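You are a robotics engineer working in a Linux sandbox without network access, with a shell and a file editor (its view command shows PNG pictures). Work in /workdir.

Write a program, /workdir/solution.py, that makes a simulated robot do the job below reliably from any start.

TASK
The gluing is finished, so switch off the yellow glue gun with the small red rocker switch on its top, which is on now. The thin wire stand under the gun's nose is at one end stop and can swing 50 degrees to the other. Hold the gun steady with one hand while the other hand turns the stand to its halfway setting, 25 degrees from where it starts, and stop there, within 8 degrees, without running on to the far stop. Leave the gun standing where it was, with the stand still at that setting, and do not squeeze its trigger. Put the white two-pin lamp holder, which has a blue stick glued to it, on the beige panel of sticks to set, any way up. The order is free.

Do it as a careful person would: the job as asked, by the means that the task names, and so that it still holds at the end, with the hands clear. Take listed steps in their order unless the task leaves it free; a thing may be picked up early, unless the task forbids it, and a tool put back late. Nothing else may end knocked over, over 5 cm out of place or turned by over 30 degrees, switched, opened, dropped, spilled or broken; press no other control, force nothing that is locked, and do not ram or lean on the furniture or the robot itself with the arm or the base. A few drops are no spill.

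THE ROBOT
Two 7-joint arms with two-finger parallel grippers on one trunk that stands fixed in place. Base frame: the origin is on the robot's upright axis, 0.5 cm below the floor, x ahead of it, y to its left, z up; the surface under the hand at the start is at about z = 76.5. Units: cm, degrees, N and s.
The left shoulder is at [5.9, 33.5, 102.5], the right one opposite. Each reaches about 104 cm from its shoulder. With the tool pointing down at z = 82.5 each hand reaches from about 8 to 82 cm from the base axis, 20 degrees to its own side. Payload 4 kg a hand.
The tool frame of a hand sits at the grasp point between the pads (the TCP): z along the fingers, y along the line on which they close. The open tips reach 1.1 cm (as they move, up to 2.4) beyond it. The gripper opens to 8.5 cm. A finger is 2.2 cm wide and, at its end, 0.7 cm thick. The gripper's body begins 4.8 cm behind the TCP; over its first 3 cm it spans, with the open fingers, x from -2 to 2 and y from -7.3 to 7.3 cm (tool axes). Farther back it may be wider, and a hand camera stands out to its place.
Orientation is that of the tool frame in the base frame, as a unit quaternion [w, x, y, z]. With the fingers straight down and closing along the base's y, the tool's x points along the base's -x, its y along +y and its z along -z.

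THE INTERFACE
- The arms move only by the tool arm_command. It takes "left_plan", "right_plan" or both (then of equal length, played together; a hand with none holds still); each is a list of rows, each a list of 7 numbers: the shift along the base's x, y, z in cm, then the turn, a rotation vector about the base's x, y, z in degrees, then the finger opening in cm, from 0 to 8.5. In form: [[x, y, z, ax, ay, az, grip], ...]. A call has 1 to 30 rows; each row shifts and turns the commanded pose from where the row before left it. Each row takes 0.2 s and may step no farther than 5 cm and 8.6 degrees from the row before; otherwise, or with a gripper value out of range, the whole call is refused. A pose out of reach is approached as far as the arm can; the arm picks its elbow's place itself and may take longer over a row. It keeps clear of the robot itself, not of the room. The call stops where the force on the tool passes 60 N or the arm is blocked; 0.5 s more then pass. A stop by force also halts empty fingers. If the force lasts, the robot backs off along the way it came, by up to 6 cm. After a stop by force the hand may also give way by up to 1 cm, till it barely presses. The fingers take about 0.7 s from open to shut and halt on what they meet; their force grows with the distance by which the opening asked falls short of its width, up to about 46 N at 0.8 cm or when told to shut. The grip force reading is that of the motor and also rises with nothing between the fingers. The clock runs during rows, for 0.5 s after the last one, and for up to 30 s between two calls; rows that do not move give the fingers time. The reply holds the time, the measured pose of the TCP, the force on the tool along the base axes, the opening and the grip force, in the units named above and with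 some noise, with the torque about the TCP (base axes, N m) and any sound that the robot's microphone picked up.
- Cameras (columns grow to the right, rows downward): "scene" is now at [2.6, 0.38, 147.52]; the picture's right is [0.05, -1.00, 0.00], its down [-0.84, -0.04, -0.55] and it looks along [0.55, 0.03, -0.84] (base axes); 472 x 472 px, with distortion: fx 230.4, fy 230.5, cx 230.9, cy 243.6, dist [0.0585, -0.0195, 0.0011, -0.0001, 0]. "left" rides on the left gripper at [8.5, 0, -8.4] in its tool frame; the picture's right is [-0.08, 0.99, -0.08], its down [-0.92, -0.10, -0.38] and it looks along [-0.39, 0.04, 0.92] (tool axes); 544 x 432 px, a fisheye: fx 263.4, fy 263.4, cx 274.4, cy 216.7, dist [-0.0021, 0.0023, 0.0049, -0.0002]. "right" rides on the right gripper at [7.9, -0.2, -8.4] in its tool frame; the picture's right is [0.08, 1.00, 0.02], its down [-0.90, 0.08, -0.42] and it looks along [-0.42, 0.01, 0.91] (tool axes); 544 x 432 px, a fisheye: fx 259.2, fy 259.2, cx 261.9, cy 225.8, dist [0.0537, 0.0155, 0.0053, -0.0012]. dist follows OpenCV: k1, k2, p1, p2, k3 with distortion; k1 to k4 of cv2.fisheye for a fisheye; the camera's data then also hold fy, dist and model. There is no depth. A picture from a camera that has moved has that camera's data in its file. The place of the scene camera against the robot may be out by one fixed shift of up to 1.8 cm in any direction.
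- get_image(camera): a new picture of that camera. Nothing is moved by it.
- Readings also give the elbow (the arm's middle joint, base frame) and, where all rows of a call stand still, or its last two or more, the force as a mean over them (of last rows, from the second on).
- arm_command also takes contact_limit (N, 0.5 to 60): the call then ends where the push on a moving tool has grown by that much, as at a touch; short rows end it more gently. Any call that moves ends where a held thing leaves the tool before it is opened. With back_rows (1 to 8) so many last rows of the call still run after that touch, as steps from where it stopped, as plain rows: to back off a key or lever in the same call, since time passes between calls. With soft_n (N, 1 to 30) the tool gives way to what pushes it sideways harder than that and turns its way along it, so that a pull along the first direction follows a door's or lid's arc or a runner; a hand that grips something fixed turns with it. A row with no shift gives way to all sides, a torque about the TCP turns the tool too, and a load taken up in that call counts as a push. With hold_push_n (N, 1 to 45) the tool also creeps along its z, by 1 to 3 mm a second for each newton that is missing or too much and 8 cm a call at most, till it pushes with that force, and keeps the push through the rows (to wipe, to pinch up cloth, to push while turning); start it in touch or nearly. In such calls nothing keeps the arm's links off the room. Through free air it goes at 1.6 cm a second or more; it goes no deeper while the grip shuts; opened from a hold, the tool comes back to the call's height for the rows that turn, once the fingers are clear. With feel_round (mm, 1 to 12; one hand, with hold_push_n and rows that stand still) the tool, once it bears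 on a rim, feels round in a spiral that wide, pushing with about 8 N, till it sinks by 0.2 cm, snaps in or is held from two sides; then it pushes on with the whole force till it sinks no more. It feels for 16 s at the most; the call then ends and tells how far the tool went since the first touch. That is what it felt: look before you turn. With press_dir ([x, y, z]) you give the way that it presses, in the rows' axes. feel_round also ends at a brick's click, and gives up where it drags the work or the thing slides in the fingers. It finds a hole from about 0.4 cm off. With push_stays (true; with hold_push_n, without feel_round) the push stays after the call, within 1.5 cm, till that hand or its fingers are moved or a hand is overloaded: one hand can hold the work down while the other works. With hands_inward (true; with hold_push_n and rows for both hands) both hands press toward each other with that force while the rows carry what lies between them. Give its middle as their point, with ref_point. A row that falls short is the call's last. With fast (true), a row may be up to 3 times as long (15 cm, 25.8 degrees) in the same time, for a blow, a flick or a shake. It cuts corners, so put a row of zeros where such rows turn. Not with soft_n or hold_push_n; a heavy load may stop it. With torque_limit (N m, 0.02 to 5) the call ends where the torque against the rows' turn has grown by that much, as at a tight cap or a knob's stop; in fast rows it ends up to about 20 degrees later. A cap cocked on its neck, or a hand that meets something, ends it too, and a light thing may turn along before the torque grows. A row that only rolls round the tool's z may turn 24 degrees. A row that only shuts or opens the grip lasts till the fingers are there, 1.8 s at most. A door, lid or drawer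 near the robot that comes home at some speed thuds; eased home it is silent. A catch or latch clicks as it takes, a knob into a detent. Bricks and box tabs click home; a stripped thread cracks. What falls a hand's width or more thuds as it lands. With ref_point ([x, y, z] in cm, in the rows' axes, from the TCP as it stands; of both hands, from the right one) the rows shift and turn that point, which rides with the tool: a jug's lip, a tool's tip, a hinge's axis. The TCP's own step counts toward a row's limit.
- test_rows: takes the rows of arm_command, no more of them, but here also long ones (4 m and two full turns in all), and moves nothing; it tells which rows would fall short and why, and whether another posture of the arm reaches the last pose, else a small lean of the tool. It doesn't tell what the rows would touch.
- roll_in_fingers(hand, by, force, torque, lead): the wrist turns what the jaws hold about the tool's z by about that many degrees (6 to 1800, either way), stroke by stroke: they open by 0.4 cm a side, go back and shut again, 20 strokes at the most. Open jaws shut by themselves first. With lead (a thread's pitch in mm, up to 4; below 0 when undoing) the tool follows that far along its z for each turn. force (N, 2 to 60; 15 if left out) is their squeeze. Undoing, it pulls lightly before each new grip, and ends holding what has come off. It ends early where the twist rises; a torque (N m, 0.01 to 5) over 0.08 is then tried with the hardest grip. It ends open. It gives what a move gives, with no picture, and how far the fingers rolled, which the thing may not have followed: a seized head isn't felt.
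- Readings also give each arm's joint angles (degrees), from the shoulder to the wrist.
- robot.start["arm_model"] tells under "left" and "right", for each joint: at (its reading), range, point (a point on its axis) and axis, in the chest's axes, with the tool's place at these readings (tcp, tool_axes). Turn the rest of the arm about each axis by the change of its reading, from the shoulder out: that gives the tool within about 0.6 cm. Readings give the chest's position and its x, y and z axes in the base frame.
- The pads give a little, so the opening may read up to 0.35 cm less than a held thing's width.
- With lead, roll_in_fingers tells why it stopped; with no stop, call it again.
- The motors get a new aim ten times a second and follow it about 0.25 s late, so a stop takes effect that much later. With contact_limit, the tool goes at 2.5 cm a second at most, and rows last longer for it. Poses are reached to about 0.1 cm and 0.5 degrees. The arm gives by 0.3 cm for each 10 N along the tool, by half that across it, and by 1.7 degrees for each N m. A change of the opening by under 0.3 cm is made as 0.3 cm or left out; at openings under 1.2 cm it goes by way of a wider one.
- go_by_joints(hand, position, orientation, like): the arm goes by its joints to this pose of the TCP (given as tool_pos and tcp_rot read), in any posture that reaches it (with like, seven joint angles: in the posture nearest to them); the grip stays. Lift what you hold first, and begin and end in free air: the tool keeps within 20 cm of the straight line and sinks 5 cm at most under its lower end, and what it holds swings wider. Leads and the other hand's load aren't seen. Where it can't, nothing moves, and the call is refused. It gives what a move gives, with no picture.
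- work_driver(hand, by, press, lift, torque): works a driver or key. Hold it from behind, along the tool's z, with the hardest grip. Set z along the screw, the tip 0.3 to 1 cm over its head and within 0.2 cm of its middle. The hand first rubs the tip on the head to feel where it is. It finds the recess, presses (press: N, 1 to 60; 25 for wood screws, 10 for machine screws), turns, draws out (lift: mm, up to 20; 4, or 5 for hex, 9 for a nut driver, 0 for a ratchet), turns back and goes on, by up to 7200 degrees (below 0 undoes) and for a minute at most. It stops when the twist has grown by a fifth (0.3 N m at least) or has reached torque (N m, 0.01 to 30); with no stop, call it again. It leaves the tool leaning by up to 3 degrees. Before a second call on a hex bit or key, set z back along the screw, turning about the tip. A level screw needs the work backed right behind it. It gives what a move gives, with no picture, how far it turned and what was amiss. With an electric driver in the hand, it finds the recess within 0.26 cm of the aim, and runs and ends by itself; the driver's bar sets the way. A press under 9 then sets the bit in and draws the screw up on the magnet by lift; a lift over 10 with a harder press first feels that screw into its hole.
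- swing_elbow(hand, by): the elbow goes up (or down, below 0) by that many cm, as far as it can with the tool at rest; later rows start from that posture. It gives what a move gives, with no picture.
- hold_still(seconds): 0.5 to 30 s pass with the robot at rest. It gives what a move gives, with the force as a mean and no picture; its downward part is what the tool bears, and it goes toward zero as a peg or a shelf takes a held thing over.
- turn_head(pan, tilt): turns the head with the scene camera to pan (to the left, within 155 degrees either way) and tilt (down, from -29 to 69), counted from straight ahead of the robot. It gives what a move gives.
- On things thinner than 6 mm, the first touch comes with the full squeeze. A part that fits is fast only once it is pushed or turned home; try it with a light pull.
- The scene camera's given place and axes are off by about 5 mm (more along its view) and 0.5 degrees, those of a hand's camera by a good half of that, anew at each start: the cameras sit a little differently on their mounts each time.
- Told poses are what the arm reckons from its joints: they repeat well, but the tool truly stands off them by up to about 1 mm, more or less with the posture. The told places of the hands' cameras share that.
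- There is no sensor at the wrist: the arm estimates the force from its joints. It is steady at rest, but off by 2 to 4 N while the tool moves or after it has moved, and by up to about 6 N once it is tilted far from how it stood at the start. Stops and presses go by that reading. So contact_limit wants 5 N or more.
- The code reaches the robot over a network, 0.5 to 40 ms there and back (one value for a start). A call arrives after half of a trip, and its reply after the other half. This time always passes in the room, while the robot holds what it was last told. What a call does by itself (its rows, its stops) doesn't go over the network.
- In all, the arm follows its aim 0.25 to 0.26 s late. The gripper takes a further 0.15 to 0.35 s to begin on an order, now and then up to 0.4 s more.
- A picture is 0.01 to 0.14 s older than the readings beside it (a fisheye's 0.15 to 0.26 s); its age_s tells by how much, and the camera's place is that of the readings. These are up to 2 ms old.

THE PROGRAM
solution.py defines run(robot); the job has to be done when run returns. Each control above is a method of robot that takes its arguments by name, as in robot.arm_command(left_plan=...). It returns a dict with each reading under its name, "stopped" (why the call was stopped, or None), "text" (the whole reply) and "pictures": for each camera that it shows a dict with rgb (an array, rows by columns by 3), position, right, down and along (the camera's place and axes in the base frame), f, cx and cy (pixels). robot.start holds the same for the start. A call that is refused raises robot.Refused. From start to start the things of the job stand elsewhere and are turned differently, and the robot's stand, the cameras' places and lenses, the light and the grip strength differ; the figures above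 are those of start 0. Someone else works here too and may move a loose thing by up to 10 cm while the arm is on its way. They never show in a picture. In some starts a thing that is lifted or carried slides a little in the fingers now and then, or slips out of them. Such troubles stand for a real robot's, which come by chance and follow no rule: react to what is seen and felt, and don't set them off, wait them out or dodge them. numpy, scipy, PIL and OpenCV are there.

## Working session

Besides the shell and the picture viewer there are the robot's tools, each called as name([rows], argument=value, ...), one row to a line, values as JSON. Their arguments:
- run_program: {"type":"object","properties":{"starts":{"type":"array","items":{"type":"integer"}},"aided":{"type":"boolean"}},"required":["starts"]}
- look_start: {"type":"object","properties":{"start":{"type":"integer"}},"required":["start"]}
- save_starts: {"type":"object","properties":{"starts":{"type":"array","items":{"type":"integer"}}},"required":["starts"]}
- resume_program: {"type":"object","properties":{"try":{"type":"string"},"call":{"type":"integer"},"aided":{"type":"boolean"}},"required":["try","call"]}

Start 0 reads:
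t: 0.0
left_tool_pos: [49.78, 21.87, 104.16]
left_tcp_rot: [0.001, -0.001, 1.0, -0.001]
left_contact_force: [0.0, 0.0, 0.0]
left_wrist_torque: [0.0, 0.0, 0.0]
left_gripper_width: 8.53
left_grip_force: 0.1
left_joint angles: [-15.1, 26.5, -46.0, 81.4, 19.0, 79.9, 148.8]
left_elbow: [23.5, 38.49, 140.3]
right_tool_pos: [39.25, -23.92, 111.63]
right_tcp_rot: [0.001, 0.0, 1.0, 0.001]
right_contact_force: [0.0, 0.0, 0.0]
right_wrist_torque: [0.0, 0.0, 0.0]
right_gripper_width: 8.53
right_grip_force: 0.1
right_joint angles: [-45.8, 18.6, -82.1, 87.7, 18.4, 89.6, 144.0]
right_elbow: [14.19, -43.01, 142.59]
chest position: [-0.01, -0.0, 102.48]
chest axes: [[1.0, 0.0, 0.0], [0.0, 1.0, 0.0], [0.0, 0.0, 1.0]]
head pan, tilt: [2.7, 56.8]
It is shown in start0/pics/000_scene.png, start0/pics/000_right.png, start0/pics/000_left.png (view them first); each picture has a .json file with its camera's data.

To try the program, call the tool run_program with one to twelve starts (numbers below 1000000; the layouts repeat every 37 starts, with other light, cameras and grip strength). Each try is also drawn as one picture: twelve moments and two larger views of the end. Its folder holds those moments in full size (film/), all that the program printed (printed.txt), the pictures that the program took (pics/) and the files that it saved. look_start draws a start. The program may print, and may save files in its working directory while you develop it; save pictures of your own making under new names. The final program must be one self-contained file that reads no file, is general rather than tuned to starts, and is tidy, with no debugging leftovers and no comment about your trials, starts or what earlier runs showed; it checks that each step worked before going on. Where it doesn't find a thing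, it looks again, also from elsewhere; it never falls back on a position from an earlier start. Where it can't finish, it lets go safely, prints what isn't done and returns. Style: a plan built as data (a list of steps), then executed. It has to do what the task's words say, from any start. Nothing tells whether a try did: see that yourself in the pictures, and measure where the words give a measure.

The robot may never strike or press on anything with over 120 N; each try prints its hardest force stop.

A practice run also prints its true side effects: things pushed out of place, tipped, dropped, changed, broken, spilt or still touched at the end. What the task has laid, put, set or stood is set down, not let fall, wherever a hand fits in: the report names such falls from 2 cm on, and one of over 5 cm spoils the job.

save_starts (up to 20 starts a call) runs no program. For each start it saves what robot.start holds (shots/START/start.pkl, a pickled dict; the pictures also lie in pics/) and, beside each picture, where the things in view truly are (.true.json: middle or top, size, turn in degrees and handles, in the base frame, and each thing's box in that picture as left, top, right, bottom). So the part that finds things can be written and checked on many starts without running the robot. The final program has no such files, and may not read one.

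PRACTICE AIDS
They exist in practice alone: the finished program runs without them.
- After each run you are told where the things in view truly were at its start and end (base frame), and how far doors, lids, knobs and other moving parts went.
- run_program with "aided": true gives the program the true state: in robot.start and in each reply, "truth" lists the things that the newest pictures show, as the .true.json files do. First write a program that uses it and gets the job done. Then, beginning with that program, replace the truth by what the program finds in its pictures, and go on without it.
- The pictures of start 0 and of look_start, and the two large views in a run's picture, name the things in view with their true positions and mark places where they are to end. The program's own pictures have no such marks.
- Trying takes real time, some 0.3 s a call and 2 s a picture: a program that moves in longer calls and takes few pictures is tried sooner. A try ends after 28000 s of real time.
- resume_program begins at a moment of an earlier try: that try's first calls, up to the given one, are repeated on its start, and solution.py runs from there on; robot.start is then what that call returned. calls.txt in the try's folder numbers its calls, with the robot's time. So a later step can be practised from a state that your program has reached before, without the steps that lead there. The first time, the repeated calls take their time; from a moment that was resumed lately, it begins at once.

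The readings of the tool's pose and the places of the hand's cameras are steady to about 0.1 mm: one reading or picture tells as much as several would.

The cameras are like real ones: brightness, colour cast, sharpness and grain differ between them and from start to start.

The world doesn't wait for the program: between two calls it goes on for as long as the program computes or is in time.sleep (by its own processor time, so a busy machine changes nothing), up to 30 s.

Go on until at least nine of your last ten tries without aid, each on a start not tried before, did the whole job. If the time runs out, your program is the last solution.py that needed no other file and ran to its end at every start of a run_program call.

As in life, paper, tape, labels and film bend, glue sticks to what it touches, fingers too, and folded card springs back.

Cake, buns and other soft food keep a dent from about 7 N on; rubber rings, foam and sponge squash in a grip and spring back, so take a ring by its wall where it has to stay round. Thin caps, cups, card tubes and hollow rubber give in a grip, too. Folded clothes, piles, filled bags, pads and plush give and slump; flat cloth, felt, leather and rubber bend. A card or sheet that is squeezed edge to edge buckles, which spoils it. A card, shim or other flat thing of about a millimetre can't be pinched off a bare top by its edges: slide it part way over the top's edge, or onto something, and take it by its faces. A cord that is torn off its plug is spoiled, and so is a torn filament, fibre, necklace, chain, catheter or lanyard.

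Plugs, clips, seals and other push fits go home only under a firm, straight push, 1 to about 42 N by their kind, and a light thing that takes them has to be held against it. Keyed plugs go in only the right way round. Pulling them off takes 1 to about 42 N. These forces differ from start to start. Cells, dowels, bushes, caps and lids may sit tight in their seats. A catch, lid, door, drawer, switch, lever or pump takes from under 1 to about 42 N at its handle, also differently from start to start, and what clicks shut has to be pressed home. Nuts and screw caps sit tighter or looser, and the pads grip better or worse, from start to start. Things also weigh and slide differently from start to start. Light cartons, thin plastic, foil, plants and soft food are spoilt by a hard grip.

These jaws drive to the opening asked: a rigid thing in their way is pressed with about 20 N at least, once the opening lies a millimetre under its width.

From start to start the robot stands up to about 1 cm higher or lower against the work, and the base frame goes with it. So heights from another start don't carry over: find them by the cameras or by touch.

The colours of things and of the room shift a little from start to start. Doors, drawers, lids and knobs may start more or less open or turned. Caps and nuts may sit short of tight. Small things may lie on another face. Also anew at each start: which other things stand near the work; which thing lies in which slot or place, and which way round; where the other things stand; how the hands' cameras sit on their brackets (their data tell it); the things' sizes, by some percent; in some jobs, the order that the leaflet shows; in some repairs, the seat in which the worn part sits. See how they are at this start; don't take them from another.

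```bash
cd /workdir; ls -laR . | head -50; cat start0/pics/*.json; nproc; free -g; python3 -c "import cv2, scipy, numpy; print(cv2.__version__, scipy.__version__, numpy.__version__)"; pip list 2>/dev/null
```

```text
.:
total 16
drwxr-xr-x  4 agent agent 4096 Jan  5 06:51 .
drwxr-xr-x 22 root  root  4096 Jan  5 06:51 ..
drwxr-xr-x  2 agent agent 4096 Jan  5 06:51 pics
drwxr-xr-x  3 agent agent 4096 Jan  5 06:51 start0

./pics:
total 8
drwxr-xr-x 2 agent agent 4096 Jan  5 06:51 .
drwxr-xr-x 4 agent agent 4096 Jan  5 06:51 ..

./start0:
total 12
drwxr-xr-x 3 agent agent 4096 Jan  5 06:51 .
drwxr-xr-x 4 agent agent 4096 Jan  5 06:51 ..
drwxr-xr-x 2 agent agent 4096 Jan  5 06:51 pics

./start0/pics:
total 1060
drwxr-xr-x 2 agent agent   4096 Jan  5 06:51 .
drwxr-xr-x 3 agent agent   4096 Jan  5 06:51 ..
-rw-r--r-- 1 agent agent    271 Jan  1  1970 000_left.json
-rw-r--r-- 1 agent agent 373467 Jan  1  1970 000_left.png
-rw-r--r-- 1 agent agent    274 Jan  1  1970 000_right.json
-rw-r--r-- 1 agent agent 382993 Jan  1  1970 000_right.png
-rw-r--r-- 1 agent agent    271 Jan  1  1970 000_scene.json
-rw-r--r-- 1 agent agent 299299 Jan  1  1970 000_scene.png
{"position": [41.17, 21.8, 112.56], "right": [0.0725, 0.9943, 0.0783], "down": [0.9176, -0.0972, 0.3853], "along": [0.3908, 0.0439, -0.9194], "f": 263.4, "cx": 274.4, "cy": 216.7, "fy": 263.4, "dist": [-0.0021, 0.0023, 0.0049, -0.0002], "model": "fisheye", "age_s": 0.24}{"position": [31.36, -24.16, 120.02], "right": [-0.0786, 0.9967, -0.0186], "down": [0.9016, 0.0791, 0.4251], "along": [0.4253, 0.0167, -0.9049], "f": 259.2, "cx": 261.9, "cy": 225.8, "fy": 259.2, "dist": [0.0537, 0.0155, 0.0053, -0.0012], "model": "fisheye", "age_s": 0.168}{"position": [2.6, 0.38, 147.52], "right": [0.0469, -0.9989, 0.0], "down": [-0.8355, -0.0393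, -0.548], "along": [0.5474, 0.0257, -0.8364], "f": 230.4, "cx": 230.9, "cy": 243.6, "fy": 230.5, "dist": [0.0585, -0.0195, 0.0011, -0.0001, 0], "model": "radial", "age_s": 0.039}2
               total        used        free      shared  buff/cache   available
Mem:               3           0           3           0           0           3
Swap:              0           0           0
4.12.0 1.16.1 2.3.5
```

View /workdir/start0/pics/000_scene.png

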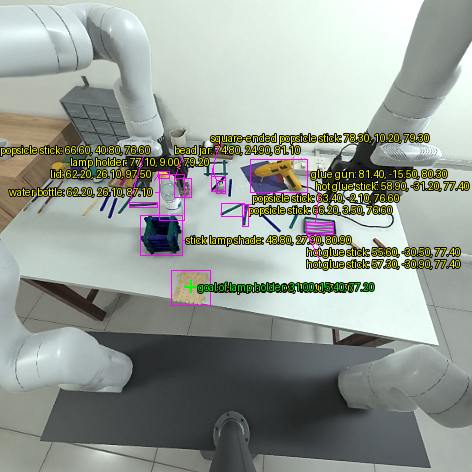

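View /workdir/start0/pics/000_right.png

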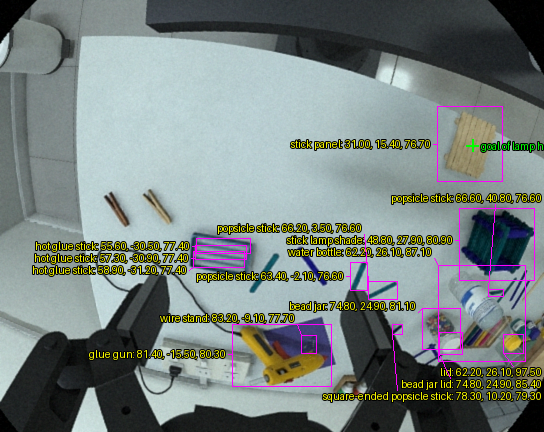

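View /workdir/start0/pics/000_left.png

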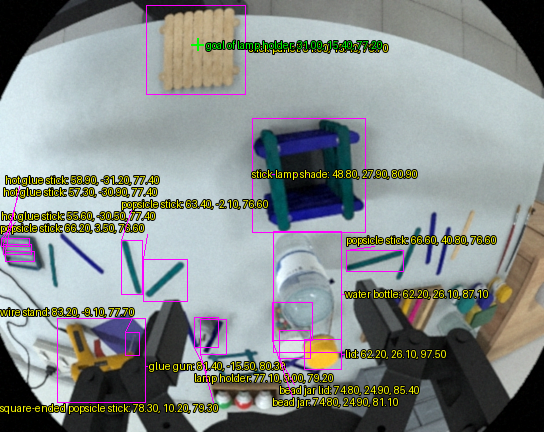

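save_starts(starts=[0,1,2,3,4,5,6,7,8,9,10,11,12,13,14,15,16,17,18,19])

```text
shots/0: start.pkl, pics/000_scene.true.json, pics/000_right.true.json, pics/000_left.true.json
shots/1: start.pkl, pics/000_scene.true.json, pics/000_right.true.json, pics/000_left.true.json
shots/2: start.pkl, pics/000_scene.true.json, pics/000_right.true.json, pics/000_left.true.json
shots/3: start.pkl, pics/000_scene.true.json, pics/000_right.true.json, pics/000_left.true.json
shots/4: start.pkl, pics/000_scene.true.json, pics/000_right.true.json, pics/000_left.true.json
shots/5: start.pkl, pics/000_scene.true.json, pics/000_right.true.json, pics/000_left.true.json
shots/6: start.pkl, pics/000_scene.true.json, pics/000_right.true.json, pics/000_left.true.json
shots/7: start.pkl, pics/000_scene.true.json, pics/000_right.true.json, pics/000_left.true.json
shots/8: start.pkl, pics/000_scene.true.json, pics/000_right.true.json, pics/000_left.true.json
shots/9: start.pkl, pics/000_scene.true.json, pics/000_right.true.json, pics/000_left.true.json
shots/10: start.pkl, pics/000_scene.true.json, pics/000_right.true.json, pics/000_left.true.json
shots/11: start.pkl, pics/000_scene.true.json, pics/000_right.true.json, pics/000_left.true.json
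shots/12: start.pkl, pics/000_scene.true.json, pics/000_right.true.json, pics/000_left.true.json
shots/13: start.pkl, pics/000_scene.true.json, pics/000_right.true.json, pics/000_left.true.json
shots/14: start.pkl, pics/000_scene.true.json, pics/000_right.true.json, pics/000_left.true.json
shots/15: start.pkl, pics/000_scene.true.json, pics/000_right.true.json, pics/000_left.true.json
shots/16: start.pkl, pics/000_scene.true.json, pics/000_right.true.json, pics/000_left.true.json
shots/17: start.pkl, pics/000_scene.true.json, pics/000_right.true.json, pics/000_left.true.json
shots/18: start.pkl, pics/000_scene.true.json, pics/000_right.true.json, pics/000_left.true.json
shots/19: start.pkl, pics/000_scene.true.json, pics/000_right.true.json, pics/000_left.true.json
```

look_start(start=1)

```text
t: 0.0
left_tool_pos: [50.69, 19.59, 104.75]
left_tcp_rot: [0.0, -0.001, 1.0, 0.0]
left_contact_force: [0.0, 0.0, 0.0]
left_wrist_torque: [0.0, 0.0, 0.0]
left_gripper_width: 8.53
left_grip_force: 0.0
left_joint angles: [-12.6, 29.4, -49.0, 77.4, 21.9, 82.9, 144.6]
left_elbow: [25.6, 38.08, 139.42]
right_tool_pos: [50.57, -35.52, 105.91]
right_tcp_rot: [0.002, 0.0, 1.0, 0.0]
right_contact_force: [0.0, 0.0, 0.0]
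right_wrist_torque: [0.0, 0.0, 0.0]
right_gripper_width: 8.53
right_grip_force: 0.1
right_joint angles: [38.3, 28.4, 67.7, 82.7, -26.2, 86.0, -151.3]
right_elbow: [22.71, -21.0, 139.21]
chest position: [-0.0, -0.02, 102.48]
chest axes: [[1.0, -0.0001, 0.0], [0.0001, 1.0, 0.0], [0.0, 0.0, 1.0]]
head pan, tilt: [1.7, 53.1]
pictures: runs/002_start1/pics/000_scene.png, runs/002_start1/pics/000_right.png, runs/002_start1/pics/000_left.png
```

View /workdir/runs/002_start1/pics/000_scene.png

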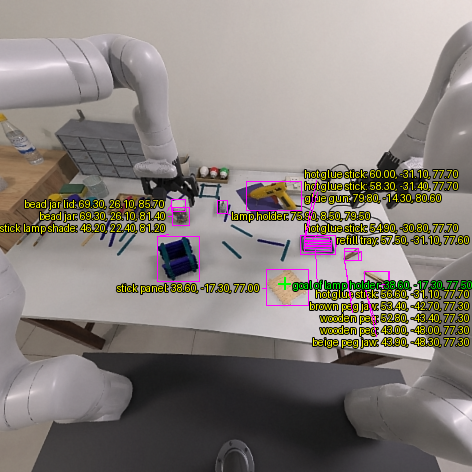

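save_starts(starts=[20,21,22,23,24,25,26,27,28,29,30,31,32,33,34,35,36,37,38,39])

```text
shots/20: start.pkl, pics/000_scene.true.json, pics/000_right.true.json, pics/000_left.true.json
shots/21: start.pkl, pics/000_scene.true.json, pics/000_right.true.json, pics/000_left.true.json
shots/22: start.pkl, pics/000_scene.true.json, pics/000_right.true.json, pics/000_left.true.json
shots/23: start.pkl, pics/000_scene.true.json, pics/000_right.true.json, pics/000_left.true.json
shots/24: start.pkl, pics/000_scene.true.json, pics/000_right.true.json, pics/000_left.true.json
shots/25: start.pkl, pics/000_scene.true.json, pics/000_right.true.json, pics/000_left.true.json
shots/26: start.pkl, pics/000_scene.true.json, pics/000_right.true.json, pics/000_left.true.json
shots/27: start.pkl, pics/000_scene.true.json, pics/000_right.true.json, pics/000_left.true.json
shots/28: start.pkl, pics/000_scene.true.json, pics/000_right.true.json, pics/000_left.true.json
shots/29: start.pkl, pics/000_scene.true.json, pics/000_right.true.json, pics/000_left.true.json
shots/30: start.pkl, pics/000_scene.true.json, pics/000_right.true.json, pics/000_left.true.json
shots/31: start.pkl, pics/000_scene.true.json, pics/000_right.true.json, pics/000_left.true.json
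shots/32: start.pkl, pics/000_scene.true.json, pics/000_right.true.json, pics/000_left.true.json
shots/33: start.pkl, pics/000_scene.true.json, pics/000_right.true.json, pics/000_left.true.json
shots/34: start.pkl, pics/000_scene.true.json, pics/000_right.true.json, pics/000_left.true.json
shots/35: start.pkl, pics/000_scene.true.json, pics/000_right.true.json, pics/000_left.true.json
shots/36: start.pkl, pics/000_scene.true.json, pics/000_right.true.json, pics/000_left.true.json
shots/37: start.pkl, pics/000_scene.true.json, pics/000_right.true.json, pics/000_left.true.json
shots/38: start.pkl, pics/000_scene.true.json, pics/000_right.true.json, pics/000_left.true.json
shots/39: start.pkl, pics/000_scene.true.json, pics/000_right.true.json, pics/000_left.true.json
```

```bash
cd /workdir; mkdir -p dev; cat > dev/tab.py <<'E'
import json,glob,pickle,sys
def things(s):
    out={}
    for c in ['scene','right','left']:
        for t in json.load(open(f'/workdir/shots/{s}/pics/000_{c}.true.json'))['things']:
            out[(t['name'],tuple(t['centre']))]=t
    return list(out.values())
if __name__=='__main__':
  for n in ['glue gun','wire stand','lamp holder','square-ended popsicle stick','stick panel']:
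    print(n)
    for s in range(40):
        for t in things(s):
            if t['name']==n:
                print(s,*[v for k,v in t.items() if k not in('name','box','moves','shut_open')])
  import collections
  print(collections.Counter(t['name'] for s in range(40) for t in things(s)))
E
python3 dev/tab.py; python3 -c "
import pkgutil; print([m.name for m in pkgutil.iter_modules() if 'site-packages' in str(m.module_finder)])"
```

```text
glue gun
0 [81.4, -15.5, 80.3] [21.6, 3.4, 15.3] 75.0 30 [68.2, 92.4]
1 [79.8, -14.3, 80.6] [21.6, 3.4, 15.3] 78.0 30 [68.5, 92.7]
2 [86.0, -8.1, 80.4] [21.6, 3.4, 15.3] 87.0 30 [68.3, 92.5]
3 [81.9, -5.5, 80.2] [21.6, 3.4, 15.3] 87.0 30 [68.1, 92.3]
4 [86.0, -11.4, 80.6] [21.6, 3.4, 15.3] 84.0 30 [68.5, 92.7]
5 [80.6, -10.5, 80.6] [21.6, 3.4, 15.3] 78.0 30 [68.5, 92.6]
6 [79.1, -17.4, 79.1] [21.6, 3.4, 15.3] 78.0 30 [67.1, 91.2]
7 [83.4, -13.0, 80.0] [21.6, 3.4, 15.3] 77.0 30 [67.9, 92.1]
8 [83.8, -10.5, 79.0] [21.6, 3.4, 15.3] 76.0 30 [67.0, 91.1]
9 [83.7, -12.1, 80.8] [21.6, 3.4, 15.3] 85.0 30 [68.7, 92.9]
10 [82.7, -5.3, 80.4] [21.6, 3.4, 15.3] 86.0 30 [68.3, 92.5]
11 [80.2, -10.1, 80.6] [21.6, 3.4, 15.3] 83.0 30 [68.6, 92.7]
12 [83.4, -6.4, 80.6] [21.6, 3.4, 15.3] 85.0 30 [68.5, 92.6]
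13 [83.0, -9.0, 80.5] [21.6, 3.4, 15.3] 79.0 30 [68.5, 92.6]
14 [80.3, -12.0, 80.4] [21.6, 3.4, 15.3] 76.0 30 [68.3, 92.5]
15 [79.4, -14.1, 80.5] [21.6, 3.4, 15.3] 77.0 30 [68.4, 92.6]
16 [78.7, -10.2, 78.9] [21.6, 3.4, 15.3] 82.0 30 [66.8, 91.0]
17 [80.4, -15.2, 79.2] [21.6, 3.4, 15.3] 75.0 30 [67.1, 91.3]
18 [84.5, -16.7, 79.3] [21.6, 3.4, 15.3] 75.0 30 [67.3, 91.4]
19 [79.5, -4.3, 79.8] [21.6, 3.4, 15.3] 84.0 30 [67.8, 91.9]
20 [78.3, -6.0, 79.8] [21.6, 3.4, 15.3] 83.0 30 [67.7, 91.9]
21 [84.0, -10.2, 80.0] [21.6, 3.4, 15.3] 84.0 30 [67.9, 92.0]
22 [80.8, -12.8, 80.3] [21.6, 3.4, 15.3] 85.0 30 [68.3, 92.4]
23 [82.0, -2.3, 79.5] [21.6, 3.4, 15.3] 85.0 30 [67.4, 91.6]
24 [81.1, -8.8, 79.1] [21.6, 3.4, 15.3] 81.0 30 [67.1, 91.2]
25 [86.1, -7.4, 80.4] [21.6, 3.4, 15.3] 87.0 30 [68.3, 92.5]
26 [80.6, -14.7, 79.7] [21.6, 3.4, 15.3] 74.0 30 [67.7, 91.8]
27 [82.4, -12.0, 80.5] [21.6, 3.4, 15.3] 83.0 30 [68.4, 92.5]
28 [82.9, -13.1, 80.2] [21.6, 3.4, 15.3] 76.0 30 [68.1, 92.3]
29 [82.7, -7.8, 80.4] [21.6, 3.4, 15.3] 84.0 30 [68.3, 92.5]
30 [81.8, -11.7, 80.4] [21.6, 3.4, 15.3] 78.0 30 [68.4, 92.5]
31 [81.7, -15.9, 80.1] [21.6, 3.4, 15.3] 79.0 30 [68.0, 92.2]
32 [81.6, -17.3, 79.2] [21.6, 3.4, 15.3] 75.0 30 [67.2, 91.3]
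33 [77.6, -14.1, 79.6] [21.6, 3.4, 15.3] 82.0 30 [67.5, 91.7]
34 [81.4, -14.6, 80.7] [21.6, 3.4, 15.3] 82.0 30 [68.6, 92.8]
35 [83.7, -11.1, 80.8] [21.6, 3.4, 15.3] 85.0 30 [68.7, 92.9]
36 [77.3, -17.6, 80.6] [21.6, 3.4, 15.3] 80.0 30 [68.6, 92.7]
37 [81.4, -15.4, 80.3] [21.6, 3.4, 15.3] 75.0 30 [68.2, 92.4]
38 [79.8, -14.3, 80.6] [21.6, 3.4, 15.3] 78.0 30 [68.5, 92.7]
39 [86.0, -8.1, 80.4] [21.6, 3.4, 15.3] 87.0 30 [68.3, 92.5]
wire stand
0 [83.2, -9.1, 77.7] [[80.6, -8.4, 78.7]] [-0.96, 0.28, 0.03] [83.2, -9.3, 80.5] 0.0
1 [81.2, -7.9, 78.1] [[78.6, -7.4, 79.0]] [-0.97, 0.22, 0.03] [81.2, -8.1, 80.9] 0.0
2 [86.4, -1.5, 77.8] [[83.7, -1.3, 78.8]] [-1.0, 0.07, 0.02] [86.4, -1.7, 80.6] 0.0
5 [81.9, -4.0, 78.0] [[79.3, -3.5, 78.9]] [-0.98, 0.22, 0.03] [82.0, -4.2, 80.8] 0.0
6 [80.5, -10.9, 76.6] [[77.8, -10.4, 77.5]] [-0.97, 0.22, 0.02] [80.5, -11.2, 79.4] 0.0
7 [84.9, -6.6, 77.4] [[82.3, -6.0, 78.4]] [-0.97, 0.25, 0.03] [85.0, -6.8, 80.2] 0.0
8 [85.4, -4.1, 76.5] [[82.8, -3.5, 77.4]] [-0.97, 0.25, 0.02] [85.4, -4.4, 79.3] 0.0
10 [83.3, 1.3, 77.8] [[80.6, 1.4, 78.8]] [-1.0, 0.09, 0.02] [83.3, 1.0, 80.6] 0.0
11 [81.0, -3.5, 78.1] [[78.4, -3.2, 79.0]] [-0.99, 0.14, 0.03] [81.1, -3.8, 80.9] 0.0
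13 [84.3, -2.5, 78.0] [[81.6, -2.1, 78.9]] [-0.98, 0.2, 0.02] [84.3, -2.8, 80.8] 0.0
16 [79.6, -3.6, 76.3] [[77.0, -3.3, 77.3]] [-0.99, 0.16, 0.02] [79.7, -3.9, 79.1] 0.0
17 [82.2, -8.9, 76.6] [[79.6, -8.2, 77.6]] [-0.96, 0.27, 0.02] [82.2, -9.1, 79.4] 0.0
18 [86.2, -10.3, 76.8] [[83.6, -9.6, 77.7]] [-0.96, 0.27, 0.02] [86.2, -10.5, 79.6] 0.0
19 [80.2, 2.2, 77.3] [[77.5, 2.4, 78.2]] [-0.99, 0.11, 0.01] [80.2, 2.0, 80.1] 0.0
21 [84.7, -3.6, 77.4] [[82.0, -3.4, 78.3]] [-0.99, 0.11, 0.02] [84.7, -3.9, 80.2] 0.0
25 [86.4, -0.8, 77.8] [[83.7, -0.7, 78.8]] [-1.0, 0.06, 0.02] [86.5, -1.0, 80.6] 0.0
27 [83.2, -5.5, 77.9] [[80.5, -5.2, 78.8]] [-0.99, 0.13, 0.02] [83.2, -5.7, 80.7] 0.0
28 [84.5, -6.7, 77.6] [[81.9, -6.1, 78.6]] [-0.96, 0.26, 0.02] [84.6, -7.0, 80.4] 0.0
30 [83.3, -5.3, 77.9] [[80.6, -4.8, 78.8]] [-0.97, 0.23, 0.03] [83.3, -5.5, 80.7] 0.0
31 [82.9, -9.4, 77.5] [[80.3, -9.0, 78.5]] [-0.98, 0.19, 0.02] [82.9, -9.7, 80.3] 0.0
32 [83.4, -10.9, 76.7] [[80.8, -10.3, 77.6]] [-0.96, 0.28, 0.02] [83.4, -11.2, 79.5] 0.0
34 [82.2, -8.0, 78.2] [[79.6, -7.7, 79.1]] [-0.99, 0.14, 0.02] [82.3, -8.3, 80.9] 0.0
35 [84.3, -4.6, 78.2] [[81.6, -4.4, 79.2]] [-1.0, 0.1, 0.02] [84.3, -4.8, 81.0] 0.0
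37 [83.2, -9.1, 77.7] [[80.6, -8.4, 78.7]] [-0.96, 0.28, 0.03] [83.2, -9.3, 80.5] 0.0
38 [81.2, -7.9, 78.1] [[78.6, -7.4, 79.0]] [-0.97, 0.22, 0.03] [81.2, -8.1, 80.9] 0.0
39 [86.4, -1.5, 77.8] [[83.7, -1.3, 78.8]] [-1.0, 0.07, 0.02] [86.4, -1.7, 80.6] 0.0
lamp holder
0 [77.1, 9.0, 79.2] [3.3, 4.3, 5.5] 137.0 180 [76.5, 82.0]
1 [75.9, 8.5, 79.5] [3.3, 4.3, 5.5] 169.0 180 [76.8, 82.3]
2 [78.2, 15.4, 79.3] [3.3, 4.3, 5.5] 164.0 180 [76.6, 82.1]
3 [74.4, 16.1, 79.1] [3.3, 4.3, 5.5] 161.0 180 [76.4, 81.9]
4 [79.1, 12.3, 79.5] [3.3, 4.3, 5.5] 172.0 180 [76.8, 82.3]
5 [76.0, 13.6, 79.5] [3.3, 4.3, 5.5] 139.0 180 [76.7, 82.2]
6 [72.1, 7.2, 78.1] [3.3, 4.3, 5.5] 144.0 180 [75.3, 80.8]
7 [78.1, 11.3, 78.9] [3.3, 4.3, 5.5] 170.0 180 [76.2, 81.7]
8 [79.4, 13.7, 78.0] [3.3, 4.3, 5.5] 169.0 180 [75.2, 80.7]
9 [77.7, 10.5, 79.7] [3.3, 4.3, 5.5] 175.0 180 [77.0, 82.5]
10 [75.3, 18.7, 79.3] [3.3, 4.3, 5.5] 151.0 180 [76.6, 82.1]
11 [71.8, 14.0, 79.6] [3.3, 4.3, 5.5] 166.0 180 [76.8, 82.3]
12 [75.6, 18.1, 79.5] [3.3, 4.3, 5.5] 178.0 180 [76.7, 82.2]
13 [76.6, 13.9, 79.5] [3.3, 4.3, 5.5] 172.0 180 [76.7, 82.2]
14 [77.6, 10.7, 79.3] [3.3, 4.3, 5.5] 169.0 180 [76.6, 82.1]
15 [72.9, 9.3, 79.4] [3.3, 4.3, 5.5] 145.0 180 [76.7, 82.2]
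16 [70.0, 12.7, 77.9] [3.3, 4.3, 5.5] 168.0 180 [75.1, 80.6]
17 [76.1, 9.0, 78.1] [3.3, 4.3, 5.5] 158.0 180 [75.4, 80.9]
18 [79.8, 8.9, 78.3] [3.3, 4.3, 5.5] 143.0 180 [75.5, 81.0]
19 [70.2, 18.3, 78.8] [3.3, 4.3, 5.5] 168.0 180 [76.0, 81.5]
20 [72.7, 17.2, 78.7] [3.3, 4.3, 5.5] 159.0 180 [76.0, 81.5]
21 [76.4, 13.0, 78.9] [3.3, 4.3, 5.5] 167.0 180 [76.2, 81.7]
22 [72.5, 11.1, 79.3] [3.3, 4.3, 5.5] 169.0 180 [76.5, 82.0]
23 [73.7, 21.3, 78.5] [3.3, 4.3, 5.5] 149.0 180 [75.7, 81.2]
24 [76.7, 13.5, 78.1] [3.3, 4.3, 5.5] 169.0 180 [75.3, 80.8]
25 [78.1, 14.8, 79.3] [3.3, 4.3, 5.5] 174.0 180 [76.6, 82.1]
26 [76.5, 9.7, 78.7] [3.3, 4.3, 5.5] 161.0 180 [75.9, 81.4]
27 [76.8, 10.4, 79.4] [3.3, 4.3, 5.5] 171.0 180 [76.7, 82.2]
28 [77.1, 10.5, 79.1] [3.3, 4.3, 5.5] 163.0 180 [76.4, 81.9]
29 [76.4, 14.3, 79.3] [3.3, 4.3, 5.5] 171.0 180 [76.6, 82.1]
30 [76.6, 12.3, 79.4] [3.3, 4.3, 5.5] 169.0 180 [76.6, 82.1]
31 [77.2, 8.3, 79.0] [3.3, 4.3, 5.5] 167.0 180 [76.3, 81.8]
32 [77.2, 8.8, 78.2] [3.3, 4.3, 5.5] 137.0 180 [75.4, 80.9]
33 [69.6, 10.9, 78.6] [3.3, 4.3, 5.5] 146.0 180 [75.8, 81.3]
34 [72.9, 9.7, 79.7] [3.3, 4.3, 5.5] 154.0 180 [76.9, 82.4]
35 [73.2, 12.3, 79.7] [3.3, 4.3, 5.5] 162.0 180 [77.0, 82.5]
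36 [70.1, 6.8, 79.6] [3.3, 4.3, 5.5] 156.0 180 [76.8, 82.3]
37 [77.1, 9.1, 79.2] [3.3, 4.3, 5.5] 137.0 180 [76.5, 82.0]
38 [75.9, 8.5, 79.5] [3.3, 4.3, 5.5] 169.0 180 [76.8, 82.3]
39 [78.2, 15.4, 79.3] [3.3, 4.3, 5.5] 164.0 180 [76.6, 82.1]
square-ended popsicle stick
0 [78.3, 10.2, 79.3] [10.2, 1.2, 0.2] -29.0 0 [79.2, 79.4]
3 [75.1, 17.7, 79.2] [10.2, 1.2, 0.2] -5.0 0 [79.1, 79.3]
6 [73.1, 8.5, 78.1] [10.2, 1.2, 0.2] -22.0 0 [78.0, 78.2]
7 [78.5, 12.9, 79.0] [10.2, 1.2, 0.2] 4.0 0 [78.9, 79.1]
11 [72.3, 15.6, 79.6] [10.2, 1.2, 0.2] 0.0 0 [79.5, 79.7]
19 [70.6, 19.9, 78.8] [10.2, 1.2, 0.2] 2.0 0 [78.7, 78.9]
21 [76.9, 14.5, 79.0] [10.2, 1.2, 0.2] 1.0 0 [78.9, 79.1]
25 [78.4, 16.4, 79.4] [10.2, 1.2, 0.2] 8.0 0 [79.3, 79.5]
30 [77.1, 13.9, 79.4] [10.2, 1.2, 0.2] 3.0 0 [79.3, 79.5]
stick panel
0 [31.0, 15.4, 76.7] [11.1, 11.2, 0.4] 175.0 0 [76.5, 76.9]
1 [38.6, -17.3, 77.0] [11.1, 11.2, 0.4] -55.0 0 [76.8, 77.2]
2 [48.2, -12.9, 76.8] [11.1, 11.2, 0.4] 157.0 0 [76.6, 77.0]
3 [41.7, -15.3, 76.6] [11.1, 11.2, 0.4] -142.0 0 [76.4, 76.8]
4 [41.9, -2.5, 77.0] [11.1, 11.2, 0.4] -95.0 0 [76.8, 77.2]
5 [38.2, 1.6, 76.9] [11.1, 11.2, 0.4] -106.0 0 [76.7, 77.1]
6 [41.2, -12.0, 75.5] [11.1, 11.2, 0.4] 148.0 0 [75.3, 75.7]
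7 [45.4, -11.2, 76.4] [11.1, 11.2, 0.4] 107.0 0 [76.2, 76.6]
8 [33.1, 18.9, 75.4] [11.1, 11.2, 0.4] 114.0 0 [75.2, 75.6]
9 [33.2, -4.6, 77.2] [11.1, 11.2, 0.4] 52.0 0 [77.0, 77.4]
10 [38.7, 0.1, 76.8] [11.1, 11.2, 0.4] -131.0 0 [76.6, 77.0]
11 [32.2, 9.5, 77.0] [11.1, 11.2, 0.4] -76.0 0 [76.8, 77.2]
12 [30.7, 6.6, 76.9] [11.1, 11.2, 0.4] 42.0 0 [76.7, 77.1]
13 [37.8, 9.5, 76.9] [11.1, 11.2, 0.4] -44.0 0 [76.7, 77.1]
14 [38.6, -5.7, 76.8] [11.1, 11.2, 0.4] 88.0 0 [76.6, 77.0]
15 [31.6, 2.2, 76.9] [11.1, 11.2, 0.4] 47.0 0 [76.7, 77.1]
16 [26.7, -10.5, 75.3] [11.1, 11.2, 0.4] -70.0 0 [75.1, 75.5]
17 [34.1, 8.5, 75.6] [11.1, 11.2, 0.4] -93.0 0 [75.4, 75.8]
18 [46.8, 7.0, 75.7] [11.1, 11.2, 0.4] -89.0 0 [75.5, 75.9]
19 [26.8, 10.8, 76.2] [11.1, 11.2, 0.4] 178.0 0 [76.0, 76.4]
20 [36.7, 3.3, 76.2] [11.1, 11.2, 0.4] -4.0 0 [76.0, 76.4]
21 [37.2, 1.0, 76.4] [11.1, 11.2, 0.4] -109.0 0 [76.2, 76.6]
22 [43.6, -7.6, 76.7] [11.1, 11.2, 0.4] 73.0 0 [76.5, 76.9]
23 [39.6, 11.1, 75.9] [11.1, 11.2, 0.4] 172.0 0 [75.7, 76.1]
24 [29.3, 7.3, 75.5] [11.1, 11.2, 0.4] -89.0 0 [75.3, 75.7]
25 [50.1, -15.2, 76.8] [11.1, 11.2, 0.4] 81.0 0 [76.6, 77.0]
26 [33.2, -6.5, 76.1] [11.1, 11.2, 0.4] 138.0 0 [75.9, 76.3]
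27 [37.7, -10.2, 76.9] [11.1, 11.2, 0.4] -122.0 0 [76.7, 77.1]
28 [31.0, 14.8, 76.6] [11.1, 11.2, 0.4] 87.0 0 [76.4, 76.8]
29 [42.7, -8.2, 76.8] [11.1, 11.2, 0.4] 3.0 0 [76.6, 77.0]
30 [40.4, -7.4, 76.8] [11.1, 11.2, 0.4] -58.0 0 [76.6, 77.0]
31 [34.8, -15.2, 76.5] [11.1, 11.2, 0.4] -80.0 0 [76.3, 76.7]
32 [40.1, -0.2, 75.6] [11.1, 11.2, 0.4] -142.0 0 [75.4, 75.8]
33 [35.2, -14.4, 76.0] [11.1, 11.2, 0.4] -31.0 0 [75.8, 76.2]
34 [35.3, -0.3, 77.1] [11.1, 11.2, 0.4] -74.0 0 [76.9, 77.3]
35 [37.2, -21.1, 77.2] [11.1, 11.2, 0.4] -64.0 0 [77.0, 77.4]
36 [28.7, -13.9, 77.0] [11.1, 11.2, 0.4] -158.0 0 [76.8, 77.2]
37 [31.0, 15.4, 76.7] [11.1, 11.2, 0.4] 175.0 0 [76.5, 76.9]
38 [38.6, -17.3, 77.0] [11.1, 11.2, 0.4] -55.0 0 [76.8, 77.2]
39 [48.2, -12.9, 76.8] [11.1, 11.2, 0.4] 157.0 0 [76.6, 77.0]
Counter({'hot glue stick': 147, 'popsicle stick': 116, 'glue gun': 40, 'lamp holder': 40, 'stick panel': 40, 'stick lamp shade': 40, 'refill tray': 36, 'wooden peg': 27, 'wire stand': 26, 'bead jar lid': 20, 'lid': 20, 'water bottle': 19, 'bead jar': 18, 'beige peg jaw': 18, 'glue gun switch': 13, 'square-ended popsicle stick': 9, 'stick offcut': 6, 'brown peg jaw': 5})
['OpenGL', 'PIL', 'absl', 'etils', 'fsspec', 'glfw', 'importlib_resources', 'mujoco', 'numpy', 'scipy', 'typing_extensions', 'zipp']
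```

```bash
cd /workdir; python3 - <<'E'
import sys; sys.path.insert(0,'dev')
from tab import *
for s in range(40):
    T=things(s)
    for t in T:
        if t['name']=='glue gun switch': print(s,t)
for s in range(40):
    T=things(s)
    print(s,[(t['name'],t['centre']) for t in T if t['name'] in('water bottle','bead jar','stick lamp shade','stick offcut')])
print([t for t in things(3) if t['name'] in('water bottle','lid')])
import cv2,numpy as np
ims=[]
for s in [0,2,3,4,5,6]:
    im=cv2.imread(f'shots/{s}/pics/000_scene.png')[130:330,100:400]
    ims.append(cv2.resize(im,None,fx=2.2,fy=2.2,interpolation=cv2.INTER_CUBIC))
cv2.imwrite('dev/v.png',np.vstack([np.hstack(ims[i:i+2]) for i in (0,2,4)]))
E
```

```text
5 {'name': 'glue gun switch', 'centre': [80.9, -9.8, 89.0], 'moves': 'turns', 'axis': [0.98, -0.22, -0.03], 'pivot': [80.9, -9.8, 89.0], 'now': 10.0, 'shut_open': [-10.0, 10.0]}
6 {'name': 'glue gun switch', 'centre': [79.4, -16.7, 87.6], 'moves': 'turns', 'axis': [0.97, -0.22, -0.02], 'pivot': [79.4, -16.7, 87.6], 'now': 10.0, 'shut_open': [-10.0, 10.0]}
11 {'name': 'glue gun switch', 'centre': [80.5, -9.4, 89.1], 'moves': 'turns', 'axis': [0.99, -0.14, -0.03], 'pivot': [80.5, -9.4, 89.0], 'now': 10.0, 'shut_open': [-10.0, 10.0]}
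12 {'name': 'glue gun switch', 'centre': [83.7, -5.7, 89.0], 'moves': 'turns', 'axis': [0.99, -0.11, -0.02], 'pivot': [83.7, -5.7, 89.0], 'now': 10.0, 'shut_open': [-10.0, 10.0]}
15 {'name': 'glue gun switch', 'centre': [79.8, -13.4, 88.9], 'moves': 'turns', 'axis': [0.97, -0.23, -0.02], 'pivot': [79.8, -13.4, 88.9], 'now': 10.0, 'shut_open': [-10.0, 10.0]}
16 {'name': 'glue gun switch', 'centre': [79.0, -9.5, 87.4], 'moves': 'turns', 'axis': [0.99, -0.16, -0.02], 'pivot': [79.0, -9.5, 87.3], 'now': 10.0, 'shut_open': [-10.0, 10.0]}
20 {'name': 'glue gun switch', 'centre': [78.6, -5.3, 88.2], 'moves': 'turns', 'axis': [0.99, -0.15, -0.03], 'pivot': [78.6, -5.3, 88.2], 'now': 10.0, 'shut_open': [-10.0, 10.0], 'box': [120, 328, 129, 336]}
22 {'name': 'glue gun switch', 'centre': [81.0, -12.1, 88.8], 'moves': 'turns', 'axis': [0.99, -0.1, -0.02], 'pivot': [81.0, -12.1, 88.8], 'now': 10.0, 'shut_open': [-10.0, 10.0]}
23 {'name': 'glue gun switch', 'centre': [82.3, -1.6, 88.0], 'moves': 'turns', 'axis': [0.99, -0.11, -0.02], 'pivot': [82.3, -1.6, 87.9], 'now': 10.0, 'shut_open': [-10.0, 10.0]}
24 {'name': 'glue gun switch', 'centre': [81.5, -8.1, 87.6], 'moves': 'turns', 'axis': [0.98, -0.17, -0.02], 'pivot': [81.4, -8.1, 87.5], 'now': 10.0, 'shut_open': [-10.0, 10.0]}
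25 {'name': 'glue gun switch', 'centre': [86.3, -6.7, 88.9], 'moves': 'turns', 'axis': [1.0, -0.06, -0.02], 'pivot': [86.3, -6.7, 88.8], 'now': 10.0, 'shut_open': [-10.0, 10.0], 'box': [172, 396, 182, 404]}
29 {'name': 'glue gun switch', 'centre': [83.0, -7.1, 88.8], 'moves': 'turns', 'axis': [0.99, -0.12, -0.02], 'pivot': [83.0, -7.1, 88.8], 'now': 10.0, 'shut_open': [-10.0, 10.0]}
35 {'name': 'glue gun switch', 'centre': [83.9, -10.4, 89.3], 'moves': 'turns', 'axis': [1.0, -0.1, -0.02], 'pivot': [83.9, -10.4, 89.2], 'now': 10.0, 'shut_open': [-10.0, 10.0], 'box': [162, 348, 172, 355]}
0 [('stick lamp shade', [48.8, 27.9, 80.9]), ('bead jar', [60.8, -10.0, 81.3])]
1 [('stick lamp shade', [46.2, 22.4, 81.2])]
2 [('stick lamp shade', [44.0, 27.7, 81.0]), ('water bottle', [46.4, -34.6, 87.2])]
3 [('water bottle', [55.8, 14.4, 87.0]), ('stick lamp shade', [41.4, 29.1, 80.8]), ('bead jar', [53.6, -33.0, 81.0])]
4 [('stick lamp shade', [49.1, 16.7, 81.2]), ('water bottle', [61.5, 4.5, 87.4])]
5 [('stick lamp shade', [46.6, 25.8, 81.1])]
6 [('stick lamp shade', [40.7, 15.1, 79.7]), ('bead jar', [60.6, 23.1, 80.0]), ('stick offcut', [64.1, 32.7, 75.4])]
7 [('stick lamp shade', [54.0, 28.1, 80.6]), ('water bottle', [68.2, -0.9, 86.8])]
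8 [('stick lamp shade', [49.1, 24.7, 79.6]), ('bead jar', [64.8, 16.3, 79.9])]
9 [('stick lamp shade', [43.2, 27.4, 81.4]), ('water bottle', [62.8, 6.8, 87.6])]
10 [('stick lamp shade', [41.0, 20.3, 81.0])]
11 [('stick lamp shade', [44.4, 28.9, 81.2]), ('stick offcut', [64.3, 38.7, 76.9])]
12 [('stick lamp shade', [46.0, 22.3, 81.1]), ('bead jar', [60.2, 11.1, 81.4])]
13 [('water bottle', [57.1, 13.7, 87.4]), ('stick lamp shade', [44.0, 29.4, 81.1]), ('bead jar', [66.2, -9.5, 81.4])]
14 [('stick lamp shade', [48.3, 29.8, 81.0]), ('bead jar', [57.4, 9.5, 81.2])]
15 [('stick lamp shade', [47.5, 23.9, 81.1]), ('water bottle', [58.8, -11.1, 87.3])]
16 [('stick lamp shade', [46.7, 24.9, 79.5]), ('water bottle', [59.6, 2.5, 85.8])]
17 [('stick lamp shade', [48.3, 25.4, 79.8]), ('water bottle', [62.4, -0.7, 86.0])]
18 [('stick lamp shade', [53.4, 26.8, 79.9]), ('bead jar', [69.2, 1.0, 80.2])]
19 [('stick lamp shade', [36.0, 25.2, 80.4]), ('water bottle', [58.1, 6.7, 86.7]), ('stick offcut', [56.1, 46.7, 76.1])]
20 [('water bottle', [61.8, -8.1, 86.6]), ('stick lamp shade', [42.5, 33.3, 80.4])]
21 [('stick lamp shade', [44.4, 20.9, 80.6]), ('bead jar', [60.3, 15.6, 80.8]), ('water bottle', [67.7, -7.8, 86.9]), ('stick offcut', [64.6, 34.8, 76.3])]
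22 [('stick lamp shade', [43.8, 16.6, 80.9]), ('bead jar', [56.0, 26.4, 81.2])]
23 [('stick lamp shade', [41.3, 27.2, 80.1]), ('water bottle', [62.7, 0.9, 86.4])]
24 [('stick lamp shade', [43.0, 30.9, 79.7]), ('bead jar', [64.4, -6.7, 80.0])]
25 [('stick lamp shade', [42.6, 21.9, 81.0]), ('water bottle', [61.3, 13.0, 87.2]), ('stick offcut', [59.7, 42.2, 76.7])]
26 [('water bottle', [58.8, 18.8, 86.6]), ('stick lamp shade', [49.7, 29.8, 80.3])]
27 [('stick lamp shade', [45.4, 21.7, 81.1]), ('bead jar', [61.4, -7.1, 81.3])]
28 [('stick lamp shade', [51.6, 28.5, 80.8]), ('water bottle', [65.2, -8.0, 87.0])]
29 [('stick lamp shade', [36.8, 23.9, 81.0]), ('bead jar', [63.8, 9.3, 81.2])]
30 [('stick lamp shade', [43.2, 24.4, 81.0]), ('stick offcut', [65.4, 45.6, 76.7])]
31 [('stick lamp shade', [39.5, 24.5, 80.7]), ('bead jar', [62.5, -10.3, 80.9])]
32 [('stick lamp shade', [53.6, 20.8, 79.8])]
33 [('stick lamp shade', [43.2, 21.3, 80.2])]
34 [('water bottle', [62.1, 3.8, 87.6]), ('stick lamp shade', [40.9, 23.2, 81.3])]
35 [('stick lamp shade', [41.4, 17.2, 81.4]), ('water bottle', [35.9, -43.4, 87.6]), ('bead jar', [57.7, 24.4, 81.6])]
36 [('stick lamp shade', [40.3, 13.0, 81.2]), ('water bottle', [66.3, 21.6, 87.5])]
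37 [('stick lamp shade', [48.8, 27.9, 80.9]), ('bead jar', [60.8, -10.0, 81.3])]
38 [('stick lamp shade', [46.2, 22.4, 81.2]), ('bead jar', [62.5, -18.2, 81.4])]
39 [('stick lamp shade', [44.0, 27.7, 81.0]), ('bead jar', [61.6, 12.1, 81.2])]
[{'name': 'lid', 'centre': [55.8, 14.4, 97.4], 'size': [3.2, 3.2, 1.3], 'yaw': 48.0, 'tilt': 0, 'foot_top_z': [96.7, 98.0], 'box': [195, 282, 244, 329]}, {'name': 'water bottle', 'centre': [55.8, 14.4, 87.0], 'size': [6.4, 6.4, 21.3], 'yaw': 48.0, 'tilt': 0, 'foot_top_z': [76.4, 97.7], 'box': [199, 176, 272, 301]}]
```

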